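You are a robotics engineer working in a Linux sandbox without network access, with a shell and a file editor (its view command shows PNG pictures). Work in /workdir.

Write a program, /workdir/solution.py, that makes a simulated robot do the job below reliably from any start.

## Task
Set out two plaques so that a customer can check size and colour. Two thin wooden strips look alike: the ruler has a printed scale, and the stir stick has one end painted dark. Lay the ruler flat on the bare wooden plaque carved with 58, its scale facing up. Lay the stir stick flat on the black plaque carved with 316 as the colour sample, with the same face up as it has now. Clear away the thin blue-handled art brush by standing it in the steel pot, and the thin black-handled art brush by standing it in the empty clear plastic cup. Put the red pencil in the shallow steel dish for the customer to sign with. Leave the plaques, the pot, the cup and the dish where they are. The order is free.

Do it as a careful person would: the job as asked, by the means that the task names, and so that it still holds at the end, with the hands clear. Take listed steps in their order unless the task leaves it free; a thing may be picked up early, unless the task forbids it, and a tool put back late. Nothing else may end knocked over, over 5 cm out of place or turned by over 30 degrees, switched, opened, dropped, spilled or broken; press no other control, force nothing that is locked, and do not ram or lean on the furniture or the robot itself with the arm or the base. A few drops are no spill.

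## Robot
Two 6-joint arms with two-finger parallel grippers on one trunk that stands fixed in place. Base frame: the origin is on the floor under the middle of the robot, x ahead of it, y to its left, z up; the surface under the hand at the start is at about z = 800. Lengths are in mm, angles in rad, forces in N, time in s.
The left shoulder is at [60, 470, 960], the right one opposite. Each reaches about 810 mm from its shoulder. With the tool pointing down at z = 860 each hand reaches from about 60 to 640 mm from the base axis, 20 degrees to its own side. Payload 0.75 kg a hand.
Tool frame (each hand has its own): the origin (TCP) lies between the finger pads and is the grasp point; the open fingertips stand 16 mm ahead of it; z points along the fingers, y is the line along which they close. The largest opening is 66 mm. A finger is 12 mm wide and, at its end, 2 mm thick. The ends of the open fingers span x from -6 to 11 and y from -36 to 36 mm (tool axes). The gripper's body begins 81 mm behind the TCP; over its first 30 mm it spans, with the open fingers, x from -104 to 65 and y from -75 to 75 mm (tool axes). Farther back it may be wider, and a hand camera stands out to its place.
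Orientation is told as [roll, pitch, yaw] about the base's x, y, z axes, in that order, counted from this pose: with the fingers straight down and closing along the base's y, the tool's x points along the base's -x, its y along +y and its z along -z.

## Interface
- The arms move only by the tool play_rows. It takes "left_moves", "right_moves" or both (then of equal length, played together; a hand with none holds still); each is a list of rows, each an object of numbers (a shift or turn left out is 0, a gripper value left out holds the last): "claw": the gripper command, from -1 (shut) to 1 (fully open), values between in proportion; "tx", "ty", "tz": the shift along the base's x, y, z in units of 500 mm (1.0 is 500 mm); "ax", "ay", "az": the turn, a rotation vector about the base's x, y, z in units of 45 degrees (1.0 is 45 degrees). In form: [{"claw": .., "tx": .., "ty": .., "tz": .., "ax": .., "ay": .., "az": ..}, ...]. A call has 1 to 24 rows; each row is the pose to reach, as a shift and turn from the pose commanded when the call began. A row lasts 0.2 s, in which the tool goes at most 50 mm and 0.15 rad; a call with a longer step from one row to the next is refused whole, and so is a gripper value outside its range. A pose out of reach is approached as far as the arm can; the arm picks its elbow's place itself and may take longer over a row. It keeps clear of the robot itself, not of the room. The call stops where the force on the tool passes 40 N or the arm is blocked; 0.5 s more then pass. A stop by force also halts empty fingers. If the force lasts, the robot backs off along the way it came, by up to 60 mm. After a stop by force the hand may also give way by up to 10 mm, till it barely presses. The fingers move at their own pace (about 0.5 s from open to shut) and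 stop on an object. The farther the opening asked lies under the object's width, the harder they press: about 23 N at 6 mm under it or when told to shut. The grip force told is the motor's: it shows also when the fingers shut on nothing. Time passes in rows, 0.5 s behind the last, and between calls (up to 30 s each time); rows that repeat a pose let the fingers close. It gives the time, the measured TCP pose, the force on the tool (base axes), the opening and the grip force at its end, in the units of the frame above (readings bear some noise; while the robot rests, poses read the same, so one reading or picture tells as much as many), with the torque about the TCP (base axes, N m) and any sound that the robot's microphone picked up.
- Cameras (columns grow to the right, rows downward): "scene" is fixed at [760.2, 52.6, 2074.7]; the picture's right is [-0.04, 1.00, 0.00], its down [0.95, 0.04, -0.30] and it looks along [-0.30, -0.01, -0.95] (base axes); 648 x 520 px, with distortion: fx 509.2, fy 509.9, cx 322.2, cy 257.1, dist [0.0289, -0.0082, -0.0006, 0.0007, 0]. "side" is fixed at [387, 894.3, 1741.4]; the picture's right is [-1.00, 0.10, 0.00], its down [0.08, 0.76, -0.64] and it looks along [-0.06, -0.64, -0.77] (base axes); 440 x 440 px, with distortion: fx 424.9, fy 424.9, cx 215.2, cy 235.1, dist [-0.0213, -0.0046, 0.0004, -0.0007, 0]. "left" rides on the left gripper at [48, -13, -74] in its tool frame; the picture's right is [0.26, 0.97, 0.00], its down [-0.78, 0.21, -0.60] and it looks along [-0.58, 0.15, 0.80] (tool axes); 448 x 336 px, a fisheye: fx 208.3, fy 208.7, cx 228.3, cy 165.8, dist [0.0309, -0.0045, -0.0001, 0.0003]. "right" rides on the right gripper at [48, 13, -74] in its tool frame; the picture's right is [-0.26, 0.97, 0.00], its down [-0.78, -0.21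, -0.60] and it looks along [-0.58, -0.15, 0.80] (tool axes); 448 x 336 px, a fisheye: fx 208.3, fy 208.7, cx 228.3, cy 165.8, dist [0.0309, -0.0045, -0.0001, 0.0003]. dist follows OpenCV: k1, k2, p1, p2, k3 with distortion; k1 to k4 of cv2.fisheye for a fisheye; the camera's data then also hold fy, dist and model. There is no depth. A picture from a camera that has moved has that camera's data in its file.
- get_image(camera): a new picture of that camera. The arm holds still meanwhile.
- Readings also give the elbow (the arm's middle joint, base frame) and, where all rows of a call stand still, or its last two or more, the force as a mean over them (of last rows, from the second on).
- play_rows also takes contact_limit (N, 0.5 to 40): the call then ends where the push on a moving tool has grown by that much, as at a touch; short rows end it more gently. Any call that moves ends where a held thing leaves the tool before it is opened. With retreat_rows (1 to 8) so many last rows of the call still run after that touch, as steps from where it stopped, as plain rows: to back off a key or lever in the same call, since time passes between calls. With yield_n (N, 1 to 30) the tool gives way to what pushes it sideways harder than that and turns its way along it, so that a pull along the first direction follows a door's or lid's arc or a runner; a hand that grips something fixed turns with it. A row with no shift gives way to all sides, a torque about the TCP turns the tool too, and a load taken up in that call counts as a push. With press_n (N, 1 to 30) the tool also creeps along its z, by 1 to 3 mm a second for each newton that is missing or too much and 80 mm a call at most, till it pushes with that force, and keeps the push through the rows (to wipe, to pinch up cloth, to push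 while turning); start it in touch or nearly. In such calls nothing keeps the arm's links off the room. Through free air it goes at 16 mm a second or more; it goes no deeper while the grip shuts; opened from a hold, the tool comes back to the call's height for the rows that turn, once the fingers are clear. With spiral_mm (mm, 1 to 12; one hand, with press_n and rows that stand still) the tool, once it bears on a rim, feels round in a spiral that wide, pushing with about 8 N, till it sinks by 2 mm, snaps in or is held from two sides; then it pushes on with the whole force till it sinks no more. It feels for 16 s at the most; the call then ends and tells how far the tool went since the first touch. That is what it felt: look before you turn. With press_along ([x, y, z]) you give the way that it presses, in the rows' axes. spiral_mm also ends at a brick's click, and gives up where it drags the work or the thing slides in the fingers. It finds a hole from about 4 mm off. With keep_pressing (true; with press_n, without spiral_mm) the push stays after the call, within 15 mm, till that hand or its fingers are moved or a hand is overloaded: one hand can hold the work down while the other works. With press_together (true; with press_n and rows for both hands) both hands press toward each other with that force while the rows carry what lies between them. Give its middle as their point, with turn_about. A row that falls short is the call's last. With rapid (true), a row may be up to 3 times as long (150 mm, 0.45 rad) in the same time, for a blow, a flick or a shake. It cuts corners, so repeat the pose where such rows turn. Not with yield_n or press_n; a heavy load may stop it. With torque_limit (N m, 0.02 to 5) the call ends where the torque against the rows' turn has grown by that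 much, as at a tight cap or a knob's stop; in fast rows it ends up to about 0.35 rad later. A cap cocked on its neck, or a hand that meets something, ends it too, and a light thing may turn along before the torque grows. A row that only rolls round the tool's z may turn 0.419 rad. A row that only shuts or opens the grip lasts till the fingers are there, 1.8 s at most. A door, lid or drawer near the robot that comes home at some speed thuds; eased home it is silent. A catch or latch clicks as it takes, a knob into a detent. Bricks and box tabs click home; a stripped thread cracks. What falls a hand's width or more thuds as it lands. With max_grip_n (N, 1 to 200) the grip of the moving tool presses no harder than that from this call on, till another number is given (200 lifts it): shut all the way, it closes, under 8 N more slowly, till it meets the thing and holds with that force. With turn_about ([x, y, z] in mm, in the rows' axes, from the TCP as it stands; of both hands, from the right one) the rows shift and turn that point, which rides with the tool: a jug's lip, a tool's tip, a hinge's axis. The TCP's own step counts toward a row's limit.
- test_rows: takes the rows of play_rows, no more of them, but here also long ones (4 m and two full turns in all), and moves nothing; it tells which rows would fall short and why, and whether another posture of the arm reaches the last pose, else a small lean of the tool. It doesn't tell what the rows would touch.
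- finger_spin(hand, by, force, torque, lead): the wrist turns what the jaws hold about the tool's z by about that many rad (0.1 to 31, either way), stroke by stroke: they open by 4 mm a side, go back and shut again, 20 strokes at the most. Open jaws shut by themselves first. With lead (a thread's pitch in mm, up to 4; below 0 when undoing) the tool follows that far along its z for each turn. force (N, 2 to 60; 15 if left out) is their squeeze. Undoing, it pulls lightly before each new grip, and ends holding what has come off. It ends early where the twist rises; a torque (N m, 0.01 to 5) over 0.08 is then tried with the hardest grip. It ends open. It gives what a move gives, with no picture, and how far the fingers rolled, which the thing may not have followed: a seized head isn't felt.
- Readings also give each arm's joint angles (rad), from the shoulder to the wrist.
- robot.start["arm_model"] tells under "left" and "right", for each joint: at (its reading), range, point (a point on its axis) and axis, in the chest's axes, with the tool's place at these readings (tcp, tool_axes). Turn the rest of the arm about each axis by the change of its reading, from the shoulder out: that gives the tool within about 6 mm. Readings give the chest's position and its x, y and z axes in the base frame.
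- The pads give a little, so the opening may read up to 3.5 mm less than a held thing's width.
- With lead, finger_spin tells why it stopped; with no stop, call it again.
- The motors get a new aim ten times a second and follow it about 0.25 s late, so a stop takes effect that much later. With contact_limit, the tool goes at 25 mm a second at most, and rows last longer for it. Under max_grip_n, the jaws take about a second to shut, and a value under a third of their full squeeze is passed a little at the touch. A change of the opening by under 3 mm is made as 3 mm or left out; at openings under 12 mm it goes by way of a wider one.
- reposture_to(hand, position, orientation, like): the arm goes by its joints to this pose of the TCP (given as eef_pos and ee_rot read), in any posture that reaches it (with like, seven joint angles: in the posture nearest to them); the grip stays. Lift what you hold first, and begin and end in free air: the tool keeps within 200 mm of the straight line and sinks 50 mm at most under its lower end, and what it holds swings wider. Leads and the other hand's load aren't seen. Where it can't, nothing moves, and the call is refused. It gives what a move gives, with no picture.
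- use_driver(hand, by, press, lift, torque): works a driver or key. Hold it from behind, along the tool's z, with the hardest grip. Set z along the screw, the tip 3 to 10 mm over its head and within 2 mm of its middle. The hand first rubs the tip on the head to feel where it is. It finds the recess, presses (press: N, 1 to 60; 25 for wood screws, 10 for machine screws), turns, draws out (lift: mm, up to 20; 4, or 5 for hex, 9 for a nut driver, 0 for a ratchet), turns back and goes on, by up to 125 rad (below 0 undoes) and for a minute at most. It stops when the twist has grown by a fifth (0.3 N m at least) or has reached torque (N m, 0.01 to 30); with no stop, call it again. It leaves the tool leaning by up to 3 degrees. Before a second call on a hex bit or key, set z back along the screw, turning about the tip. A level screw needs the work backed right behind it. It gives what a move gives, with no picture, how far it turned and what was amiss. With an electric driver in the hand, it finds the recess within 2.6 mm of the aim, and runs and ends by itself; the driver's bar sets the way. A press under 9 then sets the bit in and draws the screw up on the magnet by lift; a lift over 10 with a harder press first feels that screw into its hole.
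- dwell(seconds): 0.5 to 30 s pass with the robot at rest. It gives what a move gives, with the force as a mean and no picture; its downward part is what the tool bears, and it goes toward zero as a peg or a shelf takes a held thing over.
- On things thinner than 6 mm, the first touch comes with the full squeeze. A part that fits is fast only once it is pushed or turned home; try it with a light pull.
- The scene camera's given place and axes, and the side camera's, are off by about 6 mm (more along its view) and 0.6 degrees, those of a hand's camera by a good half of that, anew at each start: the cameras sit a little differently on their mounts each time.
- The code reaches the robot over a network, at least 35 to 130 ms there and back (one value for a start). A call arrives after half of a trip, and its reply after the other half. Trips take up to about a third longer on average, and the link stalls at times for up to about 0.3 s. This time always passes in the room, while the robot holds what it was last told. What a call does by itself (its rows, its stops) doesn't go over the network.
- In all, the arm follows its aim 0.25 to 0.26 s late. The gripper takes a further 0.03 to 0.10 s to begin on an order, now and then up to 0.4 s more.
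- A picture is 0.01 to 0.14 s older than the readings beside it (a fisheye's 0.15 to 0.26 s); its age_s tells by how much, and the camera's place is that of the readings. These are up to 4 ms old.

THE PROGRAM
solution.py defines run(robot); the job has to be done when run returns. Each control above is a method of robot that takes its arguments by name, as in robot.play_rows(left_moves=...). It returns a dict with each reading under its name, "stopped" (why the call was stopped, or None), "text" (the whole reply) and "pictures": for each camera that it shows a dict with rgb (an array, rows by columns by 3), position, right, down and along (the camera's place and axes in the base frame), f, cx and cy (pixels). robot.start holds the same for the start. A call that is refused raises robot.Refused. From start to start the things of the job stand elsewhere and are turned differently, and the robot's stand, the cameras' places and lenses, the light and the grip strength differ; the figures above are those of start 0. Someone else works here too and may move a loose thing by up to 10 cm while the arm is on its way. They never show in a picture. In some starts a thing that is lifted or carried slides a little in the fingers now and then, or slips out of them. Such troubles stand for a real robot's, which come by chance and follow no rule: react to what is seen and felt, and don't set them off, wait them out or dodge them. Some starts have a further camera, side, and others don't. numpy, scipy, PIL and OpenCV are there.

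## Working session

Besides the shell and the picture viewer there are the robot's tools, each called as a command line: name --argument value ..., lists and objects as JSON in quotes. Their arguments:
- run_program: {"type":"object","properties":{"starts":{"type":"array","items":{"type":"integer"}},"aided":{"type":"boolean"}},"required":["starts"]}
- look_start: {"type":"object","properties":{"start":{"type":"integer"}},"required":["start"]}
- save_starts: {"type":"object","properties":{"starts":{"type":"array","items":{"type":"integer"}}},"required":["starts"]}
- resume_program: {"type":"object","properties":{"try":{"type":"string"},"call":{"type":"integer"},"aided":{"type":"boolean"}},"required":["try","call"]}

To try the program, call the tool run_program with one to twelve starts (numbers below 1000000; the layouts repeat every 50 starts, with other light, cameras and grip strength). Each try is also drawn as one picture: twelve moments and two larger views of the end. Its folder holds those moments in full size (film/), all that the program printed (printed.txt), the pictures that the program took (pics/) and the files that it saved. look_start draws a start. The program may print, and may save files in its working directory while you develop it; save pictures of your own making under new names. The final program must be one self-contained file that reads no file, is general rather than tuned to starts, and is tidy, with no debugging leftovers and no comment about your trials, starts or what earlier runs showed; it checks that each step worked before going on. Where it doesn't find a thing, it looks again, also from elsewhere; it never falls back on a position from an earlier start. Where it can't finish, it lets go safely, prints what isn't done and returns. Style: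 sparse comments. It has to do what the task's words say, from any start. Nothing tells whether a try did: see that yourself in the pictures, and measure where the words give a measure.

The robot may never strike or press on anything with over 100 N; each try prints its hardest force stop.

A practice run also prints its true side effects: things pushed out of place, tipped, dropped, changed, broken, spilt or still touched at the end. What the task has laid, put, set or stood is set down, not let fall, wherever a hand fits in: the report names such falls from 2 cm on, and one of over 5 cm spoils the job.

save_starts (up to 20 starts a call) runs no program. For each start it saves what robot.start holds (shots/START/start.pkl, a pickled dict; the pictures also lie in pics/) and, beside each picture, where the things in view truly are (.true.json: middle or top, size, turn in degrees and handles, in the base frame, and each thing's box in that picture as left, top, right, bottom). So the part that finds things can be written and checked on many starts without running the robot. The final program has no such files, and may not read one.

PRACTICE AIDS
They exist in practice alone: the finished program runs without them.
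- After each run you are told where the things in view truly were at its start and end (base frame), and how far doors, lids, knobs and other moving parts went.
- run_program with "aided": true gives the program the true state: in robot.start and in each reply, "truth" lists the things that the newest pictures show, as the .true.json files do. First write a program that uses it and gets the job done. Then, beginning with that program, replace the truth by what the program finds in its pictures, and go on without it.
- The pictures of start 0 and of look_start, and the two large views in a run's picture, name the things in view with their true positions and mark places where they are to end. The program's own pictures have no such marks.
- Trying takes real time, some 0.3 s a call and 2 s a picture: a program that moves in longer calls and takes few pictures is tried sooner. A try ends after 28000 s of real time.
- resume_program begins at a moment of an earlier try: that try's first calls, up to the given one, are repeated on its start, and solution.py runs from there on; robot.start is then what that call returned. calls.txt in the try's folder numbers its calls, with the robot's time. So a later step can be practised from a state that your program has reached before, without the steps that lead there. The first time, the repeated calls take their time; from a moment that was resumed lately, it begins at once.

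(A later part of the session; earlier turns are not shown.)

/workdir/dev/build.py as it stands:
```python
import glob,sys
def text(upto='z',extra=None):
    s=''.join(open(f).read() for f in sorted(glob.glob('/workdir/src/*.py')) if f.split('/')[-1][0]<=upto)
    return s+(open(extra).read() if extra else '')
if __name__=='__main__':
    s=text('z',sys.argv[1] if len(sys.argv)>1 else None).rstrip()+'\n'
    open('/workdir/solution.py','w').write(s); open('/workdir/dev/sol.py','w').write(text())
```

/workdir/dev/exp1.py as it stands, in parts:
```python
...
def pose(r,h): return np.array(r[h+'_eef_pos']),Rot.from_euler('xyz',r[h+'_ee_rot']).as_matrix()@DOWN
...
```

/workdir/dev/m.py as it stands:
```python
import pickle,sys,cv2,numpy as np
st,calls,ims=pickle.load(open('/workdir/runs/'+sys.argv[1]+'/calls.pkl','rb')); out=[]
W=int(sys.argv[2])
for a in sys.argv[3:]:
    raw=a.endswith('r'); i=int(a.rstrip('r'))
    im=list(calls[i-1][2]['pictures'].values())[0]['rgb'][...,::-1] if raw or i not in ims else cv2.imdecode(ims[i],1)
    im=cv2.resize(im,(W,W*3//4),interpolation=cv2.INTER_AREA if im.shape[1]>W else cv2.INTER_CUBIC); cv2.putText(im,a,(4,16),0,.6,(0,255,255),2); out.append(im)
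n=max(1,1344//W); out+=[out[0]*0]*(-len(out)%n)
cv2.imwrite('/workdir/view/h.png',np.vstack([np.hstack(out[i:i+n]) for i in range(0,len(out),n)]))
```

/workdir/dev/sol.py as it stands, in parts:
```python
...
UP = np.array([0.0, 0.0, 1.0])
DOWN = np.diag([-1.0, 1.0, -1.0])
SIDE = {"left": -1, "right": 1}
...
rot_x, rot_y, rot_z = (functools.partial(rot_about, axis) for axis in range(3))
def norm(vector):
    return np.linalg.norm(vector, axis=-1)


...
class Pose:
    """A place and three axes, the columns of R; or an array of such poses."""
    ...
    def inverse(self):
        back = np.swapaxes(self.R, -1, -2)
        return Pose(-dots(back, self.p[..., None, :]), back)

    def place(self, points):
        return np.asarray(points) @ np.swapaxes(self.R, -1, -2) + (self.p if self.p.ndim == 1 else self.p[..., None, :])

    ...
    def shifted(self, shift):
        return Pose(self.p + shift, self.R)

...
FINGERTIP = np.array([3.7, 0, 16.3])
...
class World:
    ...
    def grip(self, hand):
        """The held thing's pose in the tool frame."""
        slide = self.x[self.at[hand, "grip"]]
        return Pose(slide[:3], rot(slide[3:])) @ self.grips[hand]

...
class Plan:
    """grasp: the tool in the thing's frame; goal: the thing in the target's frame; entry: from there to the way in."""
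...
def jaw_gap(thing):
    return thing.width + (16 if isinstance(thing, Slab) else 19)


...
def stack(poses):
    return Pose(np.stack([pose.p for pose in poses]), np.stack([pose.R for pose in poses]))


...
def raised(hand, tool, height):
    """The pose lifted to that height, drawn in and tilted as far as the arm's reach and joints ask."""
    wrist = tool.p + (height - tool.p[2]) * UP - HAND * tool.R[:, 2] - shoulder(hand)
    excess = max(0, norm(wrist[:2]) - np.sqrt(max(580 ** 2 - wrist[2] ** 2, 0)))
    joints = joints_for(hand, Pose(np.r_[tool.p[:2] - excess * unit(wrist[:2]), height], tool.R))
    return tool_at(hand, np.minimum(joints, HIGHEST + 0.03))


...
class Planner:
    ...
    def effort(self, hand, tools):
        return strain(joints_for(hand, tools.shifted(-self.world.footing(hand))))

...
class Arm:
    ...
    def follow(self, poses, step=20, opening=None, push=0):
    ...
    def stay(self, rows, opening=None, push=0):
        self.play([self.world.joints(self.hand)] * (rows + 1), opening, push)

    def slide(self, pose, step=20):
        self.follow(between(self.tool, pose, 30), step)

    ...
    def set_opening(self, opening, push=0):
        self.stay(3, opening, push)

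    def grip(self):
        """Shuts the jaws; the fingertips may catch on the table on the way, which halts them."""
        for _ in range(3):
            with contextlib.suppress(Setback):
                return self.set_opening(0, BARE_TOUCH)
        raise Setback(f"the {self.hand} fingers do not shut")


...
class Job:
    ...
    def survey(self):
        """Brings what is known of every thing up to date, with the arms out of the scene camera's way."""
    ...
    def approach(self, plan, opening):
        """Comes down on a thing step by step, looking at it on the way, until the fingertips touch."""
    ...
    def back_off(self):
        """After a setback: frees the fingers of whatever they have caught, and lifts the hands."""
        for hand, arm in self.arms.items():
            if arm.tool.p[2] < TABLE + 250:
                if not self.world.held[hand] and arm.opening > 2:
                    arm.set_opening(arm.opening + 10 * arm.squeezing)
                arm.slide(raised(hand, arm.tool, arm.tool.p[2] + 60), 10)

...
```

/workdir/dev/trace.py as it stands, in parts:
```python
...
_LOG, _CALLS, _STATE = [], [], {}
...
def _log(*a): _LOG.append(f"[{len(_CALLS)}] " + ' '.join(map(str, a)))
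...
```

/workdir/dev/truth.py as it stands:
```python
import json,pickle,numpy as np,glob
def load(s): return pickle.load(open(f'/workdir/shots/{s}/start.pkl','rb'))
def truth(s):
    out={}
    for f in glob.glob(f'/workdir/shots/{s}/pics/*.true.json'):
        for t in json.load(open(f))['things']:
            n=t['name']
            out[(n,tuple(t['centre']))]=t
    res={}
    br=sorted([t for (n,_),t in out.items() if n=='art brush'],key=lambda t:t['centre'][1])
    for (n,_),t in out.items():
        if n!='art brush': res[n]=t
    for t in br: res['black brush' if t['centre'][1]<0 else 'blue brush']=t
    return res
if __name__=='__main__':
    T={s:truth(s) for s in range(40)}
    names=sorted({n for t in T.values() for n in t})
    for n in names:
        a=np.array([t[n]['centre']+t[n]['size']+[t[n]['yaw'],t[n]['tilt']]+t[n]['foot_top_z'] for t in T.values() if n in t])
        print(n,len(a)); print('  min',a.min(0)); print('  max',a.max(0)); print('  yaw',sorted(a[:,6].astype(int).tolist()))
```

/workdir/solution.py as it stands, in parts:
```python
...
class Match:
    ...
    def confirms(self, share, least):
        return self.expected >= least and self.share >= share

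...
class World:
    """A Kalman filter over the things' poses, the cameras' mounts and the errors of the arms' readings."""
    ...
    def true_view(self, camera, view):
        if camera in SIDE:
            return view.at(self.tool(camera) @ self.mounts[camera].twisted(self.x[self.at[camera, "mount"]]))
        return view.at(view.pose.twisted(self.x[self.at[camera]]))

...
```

```bash
cd /workdir/dev; cat > exp6.py <<'E'

def _tr(job, thing, tag):
    job.robot.get_image(camera='scene') if False else None
    x = [t for t in _STATE['r'].get('truth', []) if t['name'] == thing.name]
    _log('TRUTH', tag, x and (x[0]['centre'], x[0]['yaw'], x[0]['tilt']))

def _flip(job, thing, force, pitch0, pitch1):
    best = None
    L = thing.length
    for hand in SIDE:
        for end in (0, np.pi):
            for turn in (0, np.pi):
                lane = thing.pose @ Pose([0, 0, 0], rot_z(end))
                def tool(x, z, th):
                    R = rot_y(-th) @ rot_z(turn) @ DOWN
                    return lane @ Pose(np.array([x, 0, z + 4.9 * abs(np.sin(th))]) - R @ FINGERTIP, R)
                a = L / 2 - 15; r = L - 15
                up = [tool(a, s * (r + 20), pitch0 + (pitch1 - pitch0) * max(0, 2 * s - 1)) for s in np.linspace(0, 1, 7)]
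                down = [tool(L / 2 + 10 - r * np.sin(f), r * np.cos(f) + 2, pitch1 * (1 - f / (np.pi / 2))) for f in np.linspace(0.35, np.pi / 2, 7)]
                cost = job.planner.effort(hand, stack(up + down)).max()
                if best is None or cost < best[0]: best = cost, hand, up, down
    cost, hand, up, down = best
    _log('FLIP', thing.name, hand, cost, force, pitch0, pitch1)
    arm = job.arms[hand]
    plan = Plan(0, hand, thing, None, thing.pose.inverse() @ up[0], None, None)
    before = thing.pose
    job.approach(plan, jaw_gap(thing))
    shift = thing.pose @ before.inverse()
    job.robot.play_rows(**{hand + '_moves': [{'claw': -1}] * 6}, max_grip_n=force)
    arm.stay(1)
    _log('GRIP', arm.opening, _STATE['move'][hand + '_grip_force'])
    for i, p in enumerate(up[1:] + down):
        arm.follow([shift @ p], 20); _tr(job, thing, i)
        if i in (2, 5, 8): job.robot.get_image(camera=hand)
    job.robot.play_rows(**{hand + '_moves': [{'claw': (thing.width + 11) / 33 - 1}] * 3}, max_grip_n=200)
    arm.stay(1); _tr(job, thing, 'open')
    arm.slide(arm.tool.shifted(50 * UP), 12)
    job.robot.get_image(camera=hand)

def _run(robot):
    job = Job(robot)
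    for name, force, p0, p1 in (('ruler', 3, 0, 0.6), ('stir stick', 3, 0, 0.6), ('ruler', 6, -0.3, 0.7), ('stir stick', 200, -0.4, 0.9)):
        try:
            job.survey()
            _flip(job, job.things[name], force, p0, p1)
        except Setback as e:
            job.back_off()
    job.survey()
E
cat trace.py exp6.py > /tmp/e.py; python build.py /tmp/e.py
```

```text
(no output)
```

run_program --starts '[151,160]' --aided true

```text
start 151: the program ran to its end; ended at 177 s after 110 calls; force stops 0; side effects: ruler tipped; ruler on the floor; ruler was dropped, not set down; ruler was let fall 78 cm into its place; picture: runs/024_start151/film.png
truly, at the start (base frame, mm): ruler middle [392.0, -379.0, 801.0], turned -91.0 degrees; bare plaque middle [625.0, -351.0, 809.0], turned 80.0 degrees; stir stick middle [436.0, 154.0, 802.0], turned -92.0 degrees; black plaque middle [560.0, 161.0, 809.0], turned -90.0 degrees; art brush middle [274.0, 302.0, 805.0], turned 100.0 degrees; brush pot middle [437.0, -78.0, 852.0], turned 82.0 degrees; art brush middle [285.0, -327.0, 805.0], turned -113.0 degrees; mixing cup middle [309.0, -94.0, 843.0], turned 126.0 degrees; pencil middle [306.0, 145.0, 804.0], turned 0.0 degrees; steel parts dish middle [430.0, 591.0, 820.0], turned 45.0 degrees
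truly, at the end (base frame, mm): ruler middle [486.0, -686.0, 1.0], turned 90.0 degrees; bare plaque middle [625.0, -351.0, 809.0], turned 80.0 degrees; stir stick middle [428.0, 154.0, 802.0], turned -90.0 degrees; black plaque middle [560.0, 161.0, 809.0], turned -90.0 degrees; art brush middle [274.0, 302.0, 805.0], turned 100.0 degrees; brush pot middle [437.0, -78.0, 852.0], turned 82.0 degrees; art brush middle [285.0, -327.0, 805.0], turned -113.0 degrees; mixing cup middle [309.0, -94.0, 843.0], turned 126.0 degrees; pencil middle [306.0, 145.0, 804.0], turned 0.0 degrees; steel parts dish middle [430.0, 591.0, 820.0], turned 45.0 degrees

start 160: the program ran to its end; ended at 165 s after 103 calls; force stops 0; side effects: none; picture: runs/024_start160/film.png
truly, at the start (base frame, mm): ruler middle [420.0, -320.0, 801.0], turned -90.0 degrees; bare plaque middle [539.0, -408.0, 809.0], turned 88.0 degrees; stir stick middle [420.0, 190.0, 802.0], turned -90.0 degrees; black plaque middle [560.0, 161.0, 809.0], turned -90.0 degrees; art brush middle [338.0, 251.0, 805.0], turned -86.0 degrees; brush pot middle [434.0, -42.0, 852.0], turned 13.0 degrees; art brush middle [373.0, -335.0, 805.0], turned -81.0 degrees; mixing cup middle [282.0, -110.0, 843.0], turned 163.0 degrees; pencil middle [276.0, 138.0, 804.0], turned -92.0 degrees; steel parts dish middle [374.0, 500.0, 820.0], turned 135.0 degrees
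truly, at the end (base frame, mm): ruler middle [422.0, -387.0, 801.0], turned -91.0 degrees; bare plaque middle [539.0, -408.0, 809.0], turned 88.0 degrees; stir stick middle [424.0, 191.0, 802.0], turned -91.0 degrees; black plaque middle [560.0, 161.0, 809.0], turned -90.0 degrees; art brush middle [338.0, 251.0, 805.0], turned -86.0 degrees; brush pot middle [435.0, -47.0, 852.0], turned 13.0 degrees; art brush middle [373.0, -335.0, 805.0], turned -81.0 degrees; mixing cup middle [282.0, -110.0, 843.0], turned 163.0 degrees; pencil middle [276.0, 138.0, 804.0], turned -92.0 degrees; steel parts dish middle [374.0, 500.0, 820.0], turned 135.0 degrees
```

```bash
cd /workdir; for s in 151 160; do echo $s; grep "FLIP\|GRIP\|TRUTH\|SETBACK\|Error" runs/024_start$s/log.txt | cut -c1-120; done
```

```text
151
[3] FLIP ruler right 0.13601081854596359 3 0 0.6
[10] SETBACK the ruler is not where it was
[14] FLIP stir stick left inf 3 0 0.6
[26] GRIP 40.3 2.8
[27] TRUTH 0 ([436.0, 154.0, 802.0], -92.0, 0)
[28] TRUTH 1 ([436.0, 154.0, 802.0], -92.0, 0)
[29] TRUTH 2 ([436.0, 154.0, 802.0], -92.0, 0)
[31] TRUTH 3 ([436.0, 154.0, 802.0], -92.0, 0)
[32] TRUTH 4 ([436.0, 154.0, 802.0], -92.0, 0)
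[33] TRUTH 5 ([436.0, 154.0, 802.0], -92.0, 0)
[35] TRUTH 6 ([436.0, 154.0, 802.0], -92.0, 0)
[36] TRUTH 7 ([436.0, 154.0, 802.0], -92.0, 0)
[37] TRUTH 8 ([436.0, 154.0, 802.0], -92.0, 0)
[39] TRUTH 9 ([436.0, 154.0, 802.0], -92.0, 0)
[40] TRUTH 10 ([436.0, 154.0, 802.0], -92.0, 0)
[41] TRUTH 11 ([436.0, 154.0, 802.0], -92.0, 0)
[42] TRUTH 12 ([436.0, 154.0, 802.0], -92.0, 0)
[44] TRUTH open ([428.0, 154.0, 802.0], -90.0, 0)
[48] FLIP ruler right 0.20303346471734438 6 -0.3 0.7
[59] GRIP 33.6 6.9
[60] TRUTH 0 ([469.0, -372.0, 829.0], -92.0, 10)
[61] TRUTH 1 ([470.0, -365.0, 856.0], -92.0, 20)
[62] TRUTH 2 ([470.0, -354.0, 883.0], -92.0, 32)
[64] TRUTH 3 ([470.0, -329.0, 911.0], -91.0, 45)
[65] TRUTH 4 ([472.0, -296.0, 939.0], -91.0, 62)
[66] TRUTH 5 ([472.0, -251.0, 980.0], -90.0, 81)
[68] TRUTH 6 ([472.0, -346.0, 949.0], -90.0, 73)
[69] TRUTH 7 ([471.0, -433.0, 935.0], -91.0, 60)
[70] TRUTH 8 ([467.0, -505.0, 916.0], -92.0, 48)
[72] TRUTH 9 ([466.0, -548.0, 871.0], -92.0, 46)
[73] TRUTH 10 ([467.0, -585.0, 829.0], -91.0, 41)
[74] TRUTH 11 ([465.0, -622.0, 798.0], -92.0, 28)
[75] TRUTH 12 ([465.0, -646.0, 801.0], -92.0, 1)
[77] TRUTH open ([486.0, -686.0, 1.0], 90.0, 180)
[94] FLIP stir stick left inf 200 -0.4 0.9
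[106] SETBACK the left arm did not finish a move (a pose was out of reach)
160
[3] FLIP ruler right 0.12969961093781338 3 0 0.6
[13] SETBACK the ruler is not where it was
[17] FLIP stir stick left 6.4622597058480595 3 0 0.6
[34] GRIP 39.1 1.7
[35] TRUTH 0 ([420.0, 190.0, 802.0], -90.0, 0)
[36] TRUTH 1 ([420.0, 190.0, 802.0], -90.0, 0)
[37] TRUTH 2 ([420.0, 190.0, 802.0], -90.0, 0)
[39] TRUTH 3 ([420.0, 190.0, 802.0], -90.0, 0)
[40] TRUTH 4 ([420.0, 190.0, 802.0], -90.0, 0)
[41] TRUTH 5 ([420.0, 190.0, 802.0], -90.0, 0)
[43] TRUTH 6 ([420.0, 190.0, 802.0], -90.0, 0)
[44] TRUTH 7 ([420.0, 190.0, 802.0], -90.0, 0)
[45] TRUTH 8 ([420.0, 190.0, 802.0], -90.0, 0)
[47] TRUTH 9 ([420.0, 190.0, 802.0], -90.0, 0)
[48] TRUTH 10 ([420.0, 190.0, 802.0], -90.0, 0)
[49] TRUTH 11 ([420.0, 190.0, 802.0], -90.0, 0)
[50] TRUTH 12 ([420.0, 190.0, 802.0], -90.0, 0)
[52] TRUTH open ([426.0, 190.0, 802.0], -92.0, 0)
[57] FLIP ruler right 0.20447331515998435 6 -0.3 0.7
[66] GRIP 43.2 3.8
[67] TRUTH 0 ([437.0, -387.0, 801.0], -90.0, 0)
[68] TRUTH 1 ([437.0, -387.0, 801.0], -90.0, 0)
[69] TRUTH 2 ([437.0, -387.0, 801.0], -90.0, 0)
[71] TRUTH 3 ([437.0, -387.0, 801.0], -90.0, 0)
[72] TRUTH 4 ([437.0, -387.0, 801.0], -90.0, 0)
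[73] TRUTH 5 ([437.0, -387.0, 801.0], -90.0, 0)
[75] TRUTH 6 ([437.0, -387.0, 801.0], -90.0, 0)
[76] TRUTH 7 ([437.0, -387.0, 801.0], -90.0, 0)
[77] TRUTH 8 ([437.0, -387.0, 801.0], -90.0, 0)
[79] TRUTH 9 ([437.0, -387.0, 801.0], -90.0, 0)
[80] TRUTH 10 ([437.0, -387.0, 801.0], -90.0, 0)
[81] TRUTH 11 ([437.0, -387.0, 801.0], -90.0, 0)
[82] TRUTH 12 ([438.0, -387.0, 801.0], -90.0, 0)
[84] TRUTH open ([423.0, -387.0, 801.0], -91.0, 0)
[88] FLIP stir stick left inf 200 -0.4 0.9
[99] SETBACK the left arm did not finish a move (a pose was out of reach)
```

```bash
cd /workdir/dev; cat > exp6.py <<'E'

def _tr(job, thing, tag, hand):
    x = [t for t in _STATE['r'].get('truth', []) if t['name'] == thing.name]
    m = _STATE['move']
    _log('TRUTH', tag, x and (x[0]['centre'], x[0]['yaw'], x[0]['tilt']), job.arms[hand].tool.place(FINGERTIP).round(), m[hand + '_opening'], m[hand + '_grip_force'], m[hand + '_force'])

def _flip(job, thing, force, pitch0, pitch1, over):
    best = None
    L = thing.length
    for hand in SIDE:
        for end in (0, np.pi):
            for turn in (0, np.pi):
                lane = thing.pose @ Pose([0, 0, 0], rot_z(end))
                def tool(x, z, th):
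                    R = rot_y(-th) @ rot_z(turn) @ DOWN
                    return lane @ Pose(np.array([x, 0, z + 4.9 * abs(np.sin(th))]) - R @ FINGERTIP, R)
                a = L / 2 - over; r = L - over
                top = tool(0, r + 15, pitch0); top = raised(hand, top, top.p[2])
                way = [tool(a, 0, pitch0), tool(a, 25, pitch0), tool(a - 20, 120, pitch0), tool(a - 70, 220, pitch0), top, top, tool(0, r + 5, pitch1)]
                way += [tool(L / 2 - r * np.sin(f), r * np.cos(f) + 2, pitch1 * min(1, (np.pi / 2 - f) / 0.6)) for f in np.linspace(0.8, np.pi / 2, 5)]
                cost = job.planner.effort(hand, stack(way)).max() + norm(top.p[:2] - lane.p[:2]) / 5
                if best is None or cost < best[0]: best = cost, hand, way
    cost, hand, way = best
    _log('FLIP', thing.name, hand, cost, force, pitch0, pitch1)
    arm = job.arms[hand]
    plan = Plan(0, hand, thing, None, thing.pose.inverse() @ way[0], None, None)
    before = thing.pose
    job.approach(plan, jaw_gap(thing))
    shift = thing.pose @ before.inverse()
    arm.grip()
    def limit(n): job.robot.play_rows(**{hand + '_moves': [{'claw': -1}] * 3}, max_grip_n=n)
    for i, p in enumerate(way[1:]):
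        if i == 1: limit(force)
        if i == 4: limit(200); job.robot.get_image(camera=hand)
        arm.follow([shift @ p], 20); _tr(job, thing, i, hand)
    arm.set_opening(thing.width + 11); _tr(job, thing, 'open', hand)
    arm.slide(arm.tool.shifted(50 * UP), 12)
    job.robot.get_image(camera=hand)

def _run(robot):
    job = Job(robot)
    for name, force, p0, p1, over in (('ruler', 3, -0.2, 0.7, 15), ('stir stick', 3, -0.2, 0.7, 15), ('ruler', 2, -0.2, 0.7, 12), ('stir stick', 4, -0.2, 0.7, 12)):
      for _ in range(2):
        try:
            job.survey()
            _flip(job, job.things[name], force, p0, p1, over)
            break
        except Setback as e:
            job.back_off()
    job.survey()
E
cat trace.py exp6.py > /tmp/e.py; python build.py /tmp/e.py
```

```text
(no output)
```

run_program --starts '[152,154]' --aided true

```text
start 152: the program ran to its end; ended at 191 s after 122 calls; force stops 0; side effects: none; picture: runs/025_start152/film.png
truly, at the start (base frame, mm): ruler middle [470.0, -370.0, 801.0], turned -90.0 degrees; bare plaque middle [604.0, -397.0, 809.0], turned 95.0 degrees; stir stick middle [470.0, 140.0, 802.0], turned -90.0 degrees; black plaque middle [610.0, 111.0, 809.0], turned -90.0 degrees; art brush middle [386.0, 316.0, 805.0], turned 80.0 degrees; brush pot middle [500.0, -110.0, 852.0], turned -90.0 degrees; art brush middle [383.0, -545.0, 805.0], turned 105.0 degrees; mixing cup middle [347.0, -189.0, 843.0], turned -9.0 degrees; pencil middle [395.0, -30.0, 804.0], turned -58.0 degrees; steel parts dish middle [439.0, 521.0, 820.0], turned -95.0 degrees; right table drawer middle [511.0, -255.0, 701.0], slid to 0.0 (shut 0.0, open 320.0)
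truly, at the end (base frame, mm): ruler middle [465.0, -418.0, 801.0], turned -90.0 degrees; bare plaque middle [604.0, -397.0, 809.0], turned 95.0 degrees; stir stick middle [470.0, 140.0, 802.0], turned -90.0 degrees; black plaque middle [610.0, 111.0, 809.0], turned -90.0 degrees; art brush middle [386.0, 316.0, 805.0], turned 80.0 degrees; brush pot middle [500.0, -110.0, 852.0], turned -90.0 degrees; art brush middle [383.0, -545.0, 805.0], turned 105.0 degrees; mixing cup middle [347.0, -189.0, 843.0], turned -9.0 degrees; pencil middle [395.0, -30.0, 804.0], turned -58.0 degrees; steel parts dish middle [439.0, 521.0, 820.0], turned -95.0 degrees
truly, parts that move: right table drawer slides from 0 (shut) to 320 (open) mm: 0 at the start, 0 to 0 on the way, 0 at the end; middle table drawer slides from 0 (shut) to 320 (open) mm: 0 at the start, 0 to 0 on the way, 0 at the end

start 154: the program ran to its end; ended at 164 s after 104 calls; force stops 0; side effects: none; picture: runs/025_start154/film.png
truly, at the start (base frame, mm): ruler middle [420.0, -370.0, 801.0], turned -90.0 degrees; bare plaque middle [590.0, -432.0, 809.0], turned 101.0 degrees; stir stick middle [444.0, 107.0, 802.0], turned -93.0 degrees; black plaque middle [560.0, 111.0, 809.0], turned -90.0 degrees; art brush middle [279.0, 216.0, 805.0], turned -63.0 degrees; brush pot middle [440.0, -145.0, 852.0], turned -1.0 degrees; art brush middle [298.0, -467.0, 805.0], turned 125.0 degrees; mixing cup middle [286.0, -192.0, 843.0], turned 141.0 degrees; pencil middle [373.0, -1.0, 804.0], turned 63.0 degrees; steel parts dish middle [451.0, 517.0, 820.0], turned -133.0 degrees
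truly, at the end (base frame, mm): ruler middle [422.0, -329.0, 801.0], turned -90.0 degrees; bare plaque middle [590.0, -432.0, 809.0], turned 101.0 degrees; stir stick middle [444.0, 107.0, 802.0], turned -93.0 degrees; black plaque middle [560.0, 111.0, 809.0], turned -90.0 degrees; art brush middle [279.0, 216.0, 805.0], turned -63.0 degrees; brush pot middle [445.0, -134.0, 852.0], turned 0.0 degrees; art brush middle [298.0, -467.0, 805.0], turned 125.0 degrees; mixing cup middle [286.0, -192.0, 843.0], turned 141.0 degrees; pencil middle [373.0, -1.0, 804.0], turned 63.0 degrees; steel parts dish middle [451.0, 517.0, 820.0], turned -133.0 degrees
```

```bash
cd /workdir; for s in 152 154; do echo $s; grep "FLIP\|GRIP\|TRUTH\|SETBACK\|Error" runs/025_start$s/log.txt | cut -c1-130; done
```

```text
152
[3] FLIP ruler right 1.0401001067195397 3 -0.2 0.7
[15] TRUTH 0 ([469.0, -373.0, 827.0], -90.0, 0) [ 470. -230.  826.] 33.0 20.7 [0.6, 0.0, -9.1]
[17] TRUTH 1 ([468.0, -377.0, 863.0], -90.0, 23) [ 470. -245.  920.] 33.8 3.6 [0.2, 0.8, -9.0]
[18] TRUTH 2 ([468.0, -394.0, 916.0], -90.0, 47) [ 470. -298. 1021.] 33.8 2.8 [0.2, 0.7, -8.8]
[19] TRUTH 3 ([469.0, -442.0, 988.0], -90.0, 59) [ 472. -370. 1113.] 33.8 3.0 [1.7, 1.2, -8.7]
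[22] TRUTH 4 ([467.0, -438.0, 989.0], -90.0, 60) [ 470. -368. 1114.] 33.1 19.7 [21.6, 6.1, 9.4]
[23] TRUTH 5 ([467.0, -368.0, 963.0], 126.0, 91) [ 471. -371. 1104.] 33.1 18.9 [20.2, -2.5, 6.5]
[24] TRUTH 6 ([470.0, -404.0, 952.0], 91.0, 103) [ 472. -425. 1030.] 33.1 19.6 [5.4, -6.5, 23.8]
[25] TRUTH 7 ([464.0, -398.0, 905.0], 94.0, 138) [ 469. -462.  952.] 32.4 18.2 [0.1, 0.5, 4.9]
[26] TRUTH 8 ([465.0, -410.0, 881.0], 92.0, 149) [ 470. -486.  914.] 32.1 17.5 [18.1, -5.7, -2.1]
[27] TRUTH 9 ([466.0, -419.0, 848.0], 91.0, 161) [ 470. -507.  862.] 31.8 17.0 [1.9, -1.6, 6.2]
[28] TRUTH 10 ([467.0, -415.0, 813.0], 91.0, 153) [ 470. -509.  800.] 28.6 18.8 [2.3, -0.6, 5.7]
[29] TRUTH open ([468.0, -415.0, 801.0], 91.0, 180) [ 469. -509.  800.] 44.5 0.1 [-5.1, 0.1, 4.0]
[34] FLIP stir stick left inf 3 -0.2 0.7
[43] SETBACK the left arm did not finish a move (a pose was out of reach)
[47] FLIP stir stick left inf 3 -0.2 0.7
[68] SETBACK the left arm did not finish a move (a pose was out of reach)
[72] FLIP ruler right 0.39620504029581727 2 -0.2 0.7
[82] TRUTH 0 ([466.0, -414.0, 825.0], 91.0, 180) [ 469. -557.  824.] 33.0 21.0 [-1.0, -0.3, -10.8]
[84] TRUTH 1 ([467.0, -410.0, 864.0], 90.0, 156) [ 469. -541.  922.] 33.9 2.0 [0.5, -1.8, -9.5]
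[85] TRUTH 2 ([466.0, -390.0, 914.0], 91.0, 133) [ 469. -488. 1020.] 33.9 1.9 [0.8, -0.8, -8.5]
[86] TRUTH 3 ([466.0, -382.0, 974.0], 90.0, 105) [ 468. -415. 1117.] 33.8 1.5 [-18.1, -0.1, -13.5]
[89] TRUTH 4 ([464.0, -381.0, 973.0], 92.0, 105) [ 468. -414. 1116.] 33.1 19.5 [2.9, 0.2, 5.9]
[90] TRUTH 5 ([466.0, -429.0, 965.0], -86.0, 85) [ 467. -415. 1108.] 33.1 19.7 [0.5, -1.3, 4.1]
[91] TRUTH 6 ([466.0, -446.0, 920.0], -90.0, 50) [ 468. -355. 1017.] 33.1 19.0 [2.4, 2.1, 6.8]
[92] TRUTH 7 ([464.0, -434.0, 893.0], -90.0, 36) [ 465. -321.  967.] 33.0 18.9 [-0.9, -1.1, 4.7]
[93] TRUTH 8 ([465.0, -421.0, 868.0], -90.0, 25) [ 467. -292.  918.] 32.9 18.9 [17.1, 14.3, 0.5]
[94] TRUTH 9 ([465.0, -418.0, 838.0], -90.0, 14) [ 466. -277.  861.] 32.9 18.4 [17.4, 11.1, -2.5]
[95] TRUTH 10 ([464.0, -418.0, 807.0], -90.0, 4) [ 465. -271.  801.] 32.5 18.0 [1.4, 1.7, 6.1]
[96] TRUTH open ([466.0, -417.0, 801.0], -91.0, 0) [ 465. -271.  800.] 44.5 0.1 [1.0, 1.3, 5.4]
[100] FLIP stir stick left inf 4 -0.2 0.7
[106] SETBACK the left arm did not finish a move (a pose was out of reach)
[110] FLIP stir stick left inf 4 -0.2 0.7
[118] SETBACK the left arm did not finish a move (a pose was out of reach)
154
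[3] FLIP ruler right 0.2653807573649546 3 -0.2 0.7
[14] TRUTH 0 ([421.0, -370.0, 830.0], -90.0, 0) [ 431. -514.  829.] 32.8 33.1 [4.4, 0.0, -8.0]
[16] TRUTH 1 ([421.0, -362.0, 863.0], -91.0, 23) [ 430. -494.  919.] 33.8 3.8 [0.7, -1.3, -9.0]
[17] TRUTH 2 ([419.0, -347.0, 916.0], -90.0, 47) [ 428. -443. 1022.] 33.8 3.7 [2.1, -0.6, -7.8]
[18] TRUTH 3 ([427.0, -312.0, 983.0], -92.0, 63) [ 434. -374. 1112.] 33.8 3.9 [-15.5, -2.5, -12.7]
[21] TRUTH 4 ([420.0, -309.0, 984.0], -90.0, 63) [ 429. -371. 1112.] 32.8 30.2 [17.0, 2.7, 8.1]
[22] TRUTH 5 ([418.0, -392.0, 966.0], 89.0, 97) [ 427. -373. 1106.] 32.8 29.6 [-10.9, -10.4, -7.6]
[23] TRUTH 6 ([421.0, -406.0, 918.0], 89.0, 132) [ 430. -315. 1012.] 32.8 30.4 [2.7, 2.3, 7.1]
[24] TRUTH 7 ([421.0, -393.0, 895.0], 89.0, 143) [ 430. -282.  968.] 32.8 29.6 [-13.4, -13.1, -1.4]
[25] TRUTH 8 ([421.0, -379.0, 868.0], 90.0, 155) [ 428. -252.  916.] 32.8 29.3 [15.7, 15.0, -0.5]
[26] TRUTH 9 ([423.0, -375.0, 838.0], 90.0, 166) [ 429. -236.  860.] 32.8 29.2 [14.3, 12.3, -2.5]
[27] TRUTH 10 ([423.0, -377.0, 808.0], 90.0, 177) [ 430. -233.  802.] 32.8 30.3 [2.4, 3.1, 5.1]
[28] TRUTH open ([423.0, -376.0, 801.0], 90.0, 180) [ 429. -233.  800.] 45.0 0.0 [-4.1, -2.1, 3.1]
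[32] FLIP stir stick left inf 3 -0.2 0.7
[39] SETBACK the left arm did not finish a move (a pose was out of reach)
[43] FLIP stir stick left inf 3 -0.2 0.7
[48] SETBACK the left arm did not finish a move (a pose was out of reach)
[52] FLIP ruler right 0.262797832101928 2 -0.2 0.7
[64] TRUTH 0 ([424.0, -378.0, 826.0], 90.0, 180) [ 433. -524.  826.] 32.8 33.3 [0.1, 0.3, -10.7]
[66] TRUTH 1 ([427.0, -370.0, 864.0], 89.0, 156) [ 434. -503.  924.] 33.8 3.5 [0.1, -0.8, -9.6]
[67] TRUTH 2 ([422.0, -352.0, 914.0], 90.0, 134) [ 431. -452. 1021.] 33.8 3.0 [0.7, -0.7, -9.6]
[68] TRUTH 3 ([426.0, -328.0, 979.0], 89.0, 111) [ 432. -378. 1117.] 33.8 3.7 [-15.1, -3.9, -12.6]
[71] TRUTH 4 ([426.0, -326.0, 979.0], 89.0, 111) [ 433. -377. 1117.] 32.8 29.9 [-8.0, -1.7, -5.2]
[72] TRUTH 5 ([426.0, -380.0, 962.0], -74.0, 90) [ 434. -378. 1107.] 32.8 29.9 [-13.7, -11.4, -9.9]
[73] TRUTH 6 ([427.0, -341.0, 952.0], -84.0, 77) [ 432. -321. 1032.] 32.8 30.5 [4.2, 7.5, 27.8]
[74] TRUTH 7 ([424.0, -343.0, 906.0], -93.0, 42) [ 433. -281.  953.] 32.8 30.3 [-13.5, -12.8, -0.4]
[75] TRUTH 8 ([424.0, -332.0, 880.0], -91.0, 30) [ 430. -257.  914.] 32.8 29.5 [13.0, 13.1, -1.1]
[76] TRUTH 9 ([428.0, -327.0, 854.0], -90.0, 20) [ 435. -243.  873.] 32.8 30.1 [11.1, 8.5, 7.6]
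[77] TRUTH 10 ([426.0, -329.0, 822.0], -90.0, 7) [ 431. -231.  799.] 26.6 33.3 [1.1, 2.8, 23.0]
[78] TRUTH open ([422.0, -329.0, 801.0], -90.0, 0) [ 429. -230.  799.] 42.8 0.1 [-8.1, -1.5, 23.9]
[82] FLIP stir stick left inf 4 -0.2 0.7
[89] SETBACK the left arm did not finish a move (a pose was out of reach)
[93] FLIP stir stick left inf 4 -0.2 0.7
[100] SETBACK the left arm did not finish a move (a pose was out of reach)
```

```bash
cd /workdir; grep -n "" runs/025_start152/log.txt | sed -n '22,46p' | cut -c1-150; python - <<'E'
import pickle
st,calls,_=pickle.load(open('/workdir/runs/025_start152/calls.pkl','rb'))
for i in range(14,30):
    n,k,r=calls[i]
    if n=='play_rows': print(i+1,r['right_ee_rot'],r['right_joint angles'],len(k['right_moves']))
E
python dev/m.py 025_start152 672 21r 88r 31r 98r
```

```text
22:[13]  touched [2.  0.7 0.5]
23:[14]  press [472.5, -232.3, 818.2] [-6.5, -3.9, 4.2] 33.1 23.9
24:[14]  jaws 0 -> 33.1 21.1 [ 473.5 -227.1  818.2] 
25:[15]  move r  [ 471. -228.  843.] err [-0.8 -1.7 -0.3] [-0.4  0.3 -0.1] F [0.6, 0.0, -9.1] o 33.0 t 25.3
26:[15] TRUTH 0 ([469.0, -373.0, 827.0], -90.0, 0) [ 470. -230.  826.] 33.0 20.7 [0.6, 0.0, -9.1]
27:[17]  move r  [ 471. -248.  938.] err [-1.4  2.5 -1.2] [ 0.3 -0.2  0.2] F [0.2, 0.8, -9.0] o 33.8 t 28.2
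28:[17] TRUTH 1 ([468.0, -377.0, 863.0], -90.0, 23) [ 470. -245.  920.] 33.8 3.6 [0.2, 0.8, -9.0]
29:[18]  move r  [ 471. -298. 1038.] err [-0.8 -0.1  0.5] [0.1 0.  0.2] F [0.2, 0.7, -8.8] o 33.8 t 30.2
30:[18] TRUTH 2 ([468.0, -394.0, 916.0], -90.0, 47) [ 470. -298. 1021.] 33.8 2.8 [0.2, 0.7, -8.8]
31:[19]  move r  [ 471. -369. 1130.] err [ 1.2 -1.2 -0.3] [-0.1  0.1 -0. ] F [1.7, 1.2, -8.7] o 33.8 t 32.2
32:[19] TRUTH 3 ([469.0, -442.0, 988.0], -90.0, 59) [ 472. -370. 1113.] 33.8 3.0 [1.7, 1.2, -8.7]
33:[22]  move r  [ 471. -369. 1130.] err [-0.6  0.8  1.4] [-0.1 -0.1  0.1] F [21.6, 6.1, 9.4] o 33.1 t 34.4
34:[22] TRUTH 4 ([467.0, -438.0, 989.0], -90.0, 60) [ 470. -368. 1114.] 33.1 19.7 [21.6, 6.1, 9.4]
35:[23]  move r  [ 471. -382. 1115.] err [ 0.2 -1.5 -1.3] [-0.5  0.4 -0.3] F [20.2, -2.5, 6.5] o 33.1 t 38.6
36:[23] TRUTH 5 ([467.0, -368.0, 963.0], 126.0, 91) [ 471. -371. 1104.] 33.1 18.9 [20.2, -2.5, 6.5]
37:[24]  move r  [ 471. -439. 1022.] err [ 1.3  0.3 17.5] [ 1.  -2.3 -0.5] F [5.4, -6.5, 23.8] o 33.1 t 40.8
38:[24] TRUTH 6 ([470.0, -404.0, 952.0], 91.0, 103) [ 472. -425. 1030.] 33.1 19.6 [5.4, -6.5, 23.8]
39:[25]  move r  [ 470. -475.  978.] err [ -0.6   0.  -15.1] [-0.8  1.9  0.5] F [0.1, 0.5, 4.9] o 32.4 t 42.4
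40:[25] TRUTH 7 ([464.0, -398.0, 905.0], 94.0, 138) [ 469. -462.  952.] 32.4 18.2 [0.1, 0.5, 4.9]
41:[26]  move r  [ 470. -499.  929.] err [-0.3  1.9 -1.5] [0.3 0.2 0.2] F [18.1, -5.7, -2.1] o 32.1 t 44.0
42:[26] TRUTH 8 ([465.0, -410.0, 881.0], 92.0, 149) [ 470. -486.  914.] 32.1 17.5 [18.1, -5.7, -2.1]
43:[27]  move r  [ 470. -512.  875.] err [-0.8 -2.1  1.6] [ 0.  -0.4 -0.2] F [1.9, -1.6, 6.2] o 31.8 t 45.5
44:[27] TRUTH 9 ([466.0, -419.0, 848.0], 91.0, 161) [ 470. -507.  862.] 31.8 17.0 [1.9, -1.6, 6.2]
45:[28]  move r  [ 470. -514.  818.] err [-0.8  1.4 -2.2] [-0.   0.1 -0. ] F [2.3, -0.6, 5.7] o 28.6 t 47.8
46:[28] TRUTH 10 ([467.0, -415.0, 813.0], 91.0, 153) [ 470. -509.  800.] 28.6 18.8 [2.3, -0.6, 5.7]
15 [-0.03, -0.21, -1.618] [0.585, 0.644, 0.0, 1.361, -0.157, 1.288, 2.26] 4
16 [-0.019, -0.202, -1.618] [0.585, 0.637, 0.0, 1.361, -0.157, 1.283, 2.258] 3
17 [-0.023, -0.194, -1.61] [0.557, 0.492, 0.0, 1.292, -0.147, 1.485, 2.19] 6
18 [-0.026, -0.194, -1.604] [0.461, 0.368, 0.0, 1.152, -0.159, 1.737, 2.051] 7
19 [-0.026, -0.192, -1.604] [0.312, 0.332, 0.0, 0.895, -0.188, 1.997, 1.847] 7
20 [-0.021, -0.19, -1.604] [0.312, 0.328, 0.0, 0.895, -0.188, 1.997, 1.847] 3
22 [-0.023, -0.192, -1.602] [0.319, 0.326, 0.0, 0.899, -0.188, 1.997, 1.852] 2
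23 [-0.054, 0.709, -1.625] [-0.11, 0.194, 0.0, 1.293, 0.714, 1.724, 1.581] 18
24 [0.012, 0.743, -1.592] [-0.255, 0.218, 0.0, 1.52, 0.724, 1.59, 1.286] 8
25 [-0.079, 0.686, -1.637] [-0.307, 0.337, 0.0, 1.585, 0.637, 1.518, 1.168] 5
26 [-0.035, 0.48, -1.616] [-0.283, 0.328, 0.0, 1.644, 0.469, 1.353, 1.178] 5
27 [-0.019, 0.249, -1.621] [-0.223, 0.354, 0.0, 1.738, 0.269, 1.127, 1.269] 5
28 [-0.025, 0.016, -1.623] [-0.113, 0.442, 0.0, 1.813, 0.019, 0.913, 1.496] 6
29 [-0.025, 0.016, -1.623] [-0.113, 0.443, 0.0, 1.812, 0.019, 0.913, 1.496] 3
30 [-0.031, 0.014, -1.623] [-0.11, 0.353, 0.0, 1.766, 0.014, 1.054, 1.504] 8
```

View /workdir/view/h.png

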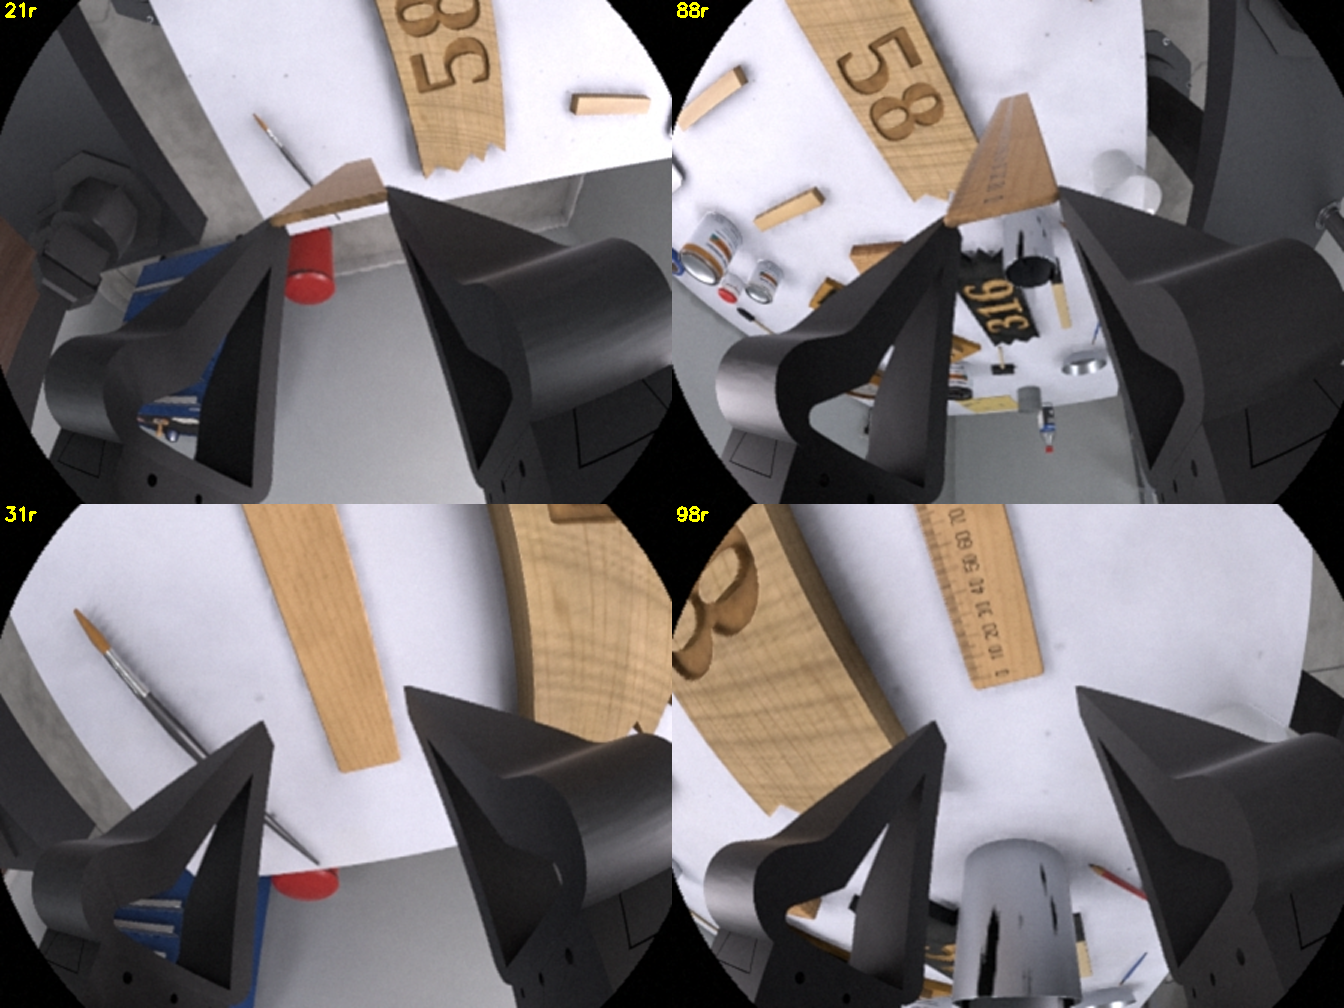

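```bash
cd /workdir/dev; cat snap2.py load2.py; head -30 tw.py; ls ../runs/replay | head -5; ls ../runs/replay | wc -l
```

```text
"""Replays runs with their own solution.py and stores the world before each look."""
import pickle,sys,os,importlib.util,numpy as np
for run in sys.argv[1:]:
    d='/workdir/runs/'+run
    spec=importlib.util.spec_from_file_location('solution',d+'/solution.py'); S=importlib.util.module_from_spec(spec); sys.modules['solution']=S; spec.loader.exec_module(S)
    st,calls,_=pickle.load(open(d+'/calls.pkl','rb')); out=[]
    class R:
        start=st; i=0
        class Refused(Exception): pass
        def __getattr__(s,n):
            def f(**k):
                m,kk,r=calls[R.i]
                if m!=n: raise KeyError('diverged')
                R.i+=1; return r
            return f
    old=S.World.look
    P=lambda p:p and (p.p.copy(),p.R.copy())
    def look(w,cam,v):
        out.append(dict(call=R.i,cam=cam,pic=calls[R.i-1][2]['pictures'][cam],truth=calls[R.i-1][2].get('truth'),x=w.x.copy(),P=w.P.copy(),openings=dict(w.openings),held={h:t and t.name for h,t in w.held.items()},
          things={t.name:(P(t.pose),P(t.seat),t.settled,t.length) for t in w.things.values()},**{k:{h:P(p) for h,p in getattr(w,k).items()} for k in ('readings','grips','mounts')}))
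        return old(w,cam,v)
    S.World.look=look
    os.chdir('/workdir/runs/replay'); S.run(R()); pickle.dump(out,open(d+'/snap2.pkl','wb')); print(run,len(out),R.i,len(calls))
import pickle,glob
from sol import *
def world(s):
    Q=lambda p:p and Pose(*p)
    w=World({h:Q(p) for h,p in s['mounts'].items()}); w.x,w.P=s['x'].copy(),s['P'].copy(); w.openings=dict(s['openings'])
    w.readings={h:Q(p) for h,p in s['readings'].items()}; w.grips={h:Q(p) for h,p in s['grips'].items()}
    w.aligned=set(SIDE)
    w.held={h:n and w.things[n] for h,n in s['held'].items()}
    for n,(p,seat,settled,L) in s['things'].items():
        t=w.things[n]; t.pose,t.seat,t.settled=Q(p),Q(seat),settled
        if isinstance(t,Border): t.length=L
    return w
def snaps(pattern='*'):
    for f in sorted(glob.glob(f'/workdir/runs/{pattern}/snap2.pkl')):
        for s in pickle.load(open(f,'rb')): yield f.split('/')[-2],s
import time,sys,pickle
from sol import *
from exp1 import pose
from truth import truth
np.set_printoptions(linewidth=220,suppress=True,precision=2)
TN={'pot':'brush pot','cup':'mixing cup','dish':'steel parts dish'}
PARKED={h:Pose([105,-225*g,1100],rot_z(1.39*g)@DOWN) for h,g in SIDE.items()}
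def setup(st,scene):
    mounts={h:Pose(*pose(st,h)).inverse()@View(st['pictures'][h]).pose for h in SIDE}
    w=World(mounts); v=View(scene); tv=TopView(v); th=w.things
    for h in SIDE: w.moved(h,PARKED[h]); w.openings[h]=65.9
    f=tv.long_things([t for t in th.values() if isinstance(t,(Slab,Rod))],tv.seen)
    for n in TN: f[n]=tv.vessel(th[n],tv.seen)
    for n,x in f.items(): w.put(th[n],x[1:])
    for a,n in enumerate(('near edge','side edge')):
        b=tv.border(a)
        if b: w.put(th[n],b[0]); th[n].length=b[1]
    return w,f,w.look('scene',v)
def errs(w,T):
    o=[]
    for n,t in w.things.items():
        if TN.get(n,n) in T and t.pose:
            tt=T[TN.get(n,n)]; x=w.x[w.at[n]]; dy=0 if n in TN else (np.degrees(x[2])-tt['yaw']+90)%180-90
            o.append(f"{n[:7]} {x[0]-tt['centre'][0]:.1f},{x[1]-tt['centre'][1]:.1f},{dy:.1f}")
    return ' | '.join(o)
def sup(s): return " ".join(f"{str(n if isinstance(n,str) else chr(101))[:7]}:{x.found:.0f}/{x.expected:.0f}" for n,x in s.items() if x.expected)
def draw(w,k=2):
    s=w.search; im=cv2.resize(s.view.rgb.astype(np.uint8),None,fx=k,fy=k,interpolation=cv2.INTER_CUBIC)
    for u,a in zip(s.pixels,w.agree): cv2.circle(im,tuple(((u+.5)*k-.5).round().astype(int).tolist()),1,(0,255,0) if a>.3 else (255,0,0),-1)
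    return im
calls.pkl
log.txt
2
```

```bash
cd /workdir/dev; export OMP_NUM_THREADS=1; cat > faces.py <<'E'
"""Replays runs and stores the rectified top face of the ruler at each look from a hand."""
import pickle,sys,os,importlib.util,numpy as np
class Stop(BaseException): pass
for run in sys.argv[1:]:
    d='/workdir/runs/'+run
    spec=importlib.util.spec_from_file_location('solution',d+'/solution.py'); S=importlib.util.module_from_spec(spec); sys.modules['solution']=S; spec.loader.exec_module(S)
    st,calls,_=pickle.load(open(d+'/calls.pkl','rb')); out=[]
    full=run in ('023_start128','025_start152','025_start154')
    class R:
        start=st; i=0
        class Refused(Exception): pass
        def __getattr__(s,n):
            def f(**k):
                m,kk,r=calls[R.i]
                if m!=n or (not full and 'press_n' in k and out): raise Stop
                R.i+=1; return r
            return f
    old=S.World.look
    def look(w,cam,v):
        r=old(w,cam,v); t=w.things['ruler']
        if cam!='scene' and t.pose and not t.settled and not w.held[cam] and r['ruler'].confirms(.6,20):
            tv=w.true_view(cam,v); tr=[x for x in calls[R.i-1][2].get('truth',[]) if x['name']=='ruler']
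            out.append(dict(run=run,call=R.i,pic=calls[R.i-1][2]['pictures'][cam],cam=(tv.pose.p,tv.pose.R),pose=(t.pose.p,t.pose.R),tool=(w.tool(cam).p,w.tool(cam).R),opening=w.openings[cam],tilt=tr[0]['tilt'] if tr else None))
        return r
    S.World.look=look
    os.chdir('/workdir/runs/replay')
    try: S.run(R())
    except Stop: pass
    pickle.dump(out,open(d+'/faces.pkl','wb'))
E
ls ../runs | grep "^0\(1[4-8]\|2[0-35]\)_" | xargs -P2 -n 8 python faces.py 2>&1 | tail -5; ls ../runs/*/faces.pkl | wc -l
```

```text
Trying again: the ruler is not where it was.
Trying again: the ruler is not where it was.
Trying again: the ruler is not where it was.
Trying again: the ruler is not where it was.
Trying again: the ruler slipped out of the fingers.
91
```

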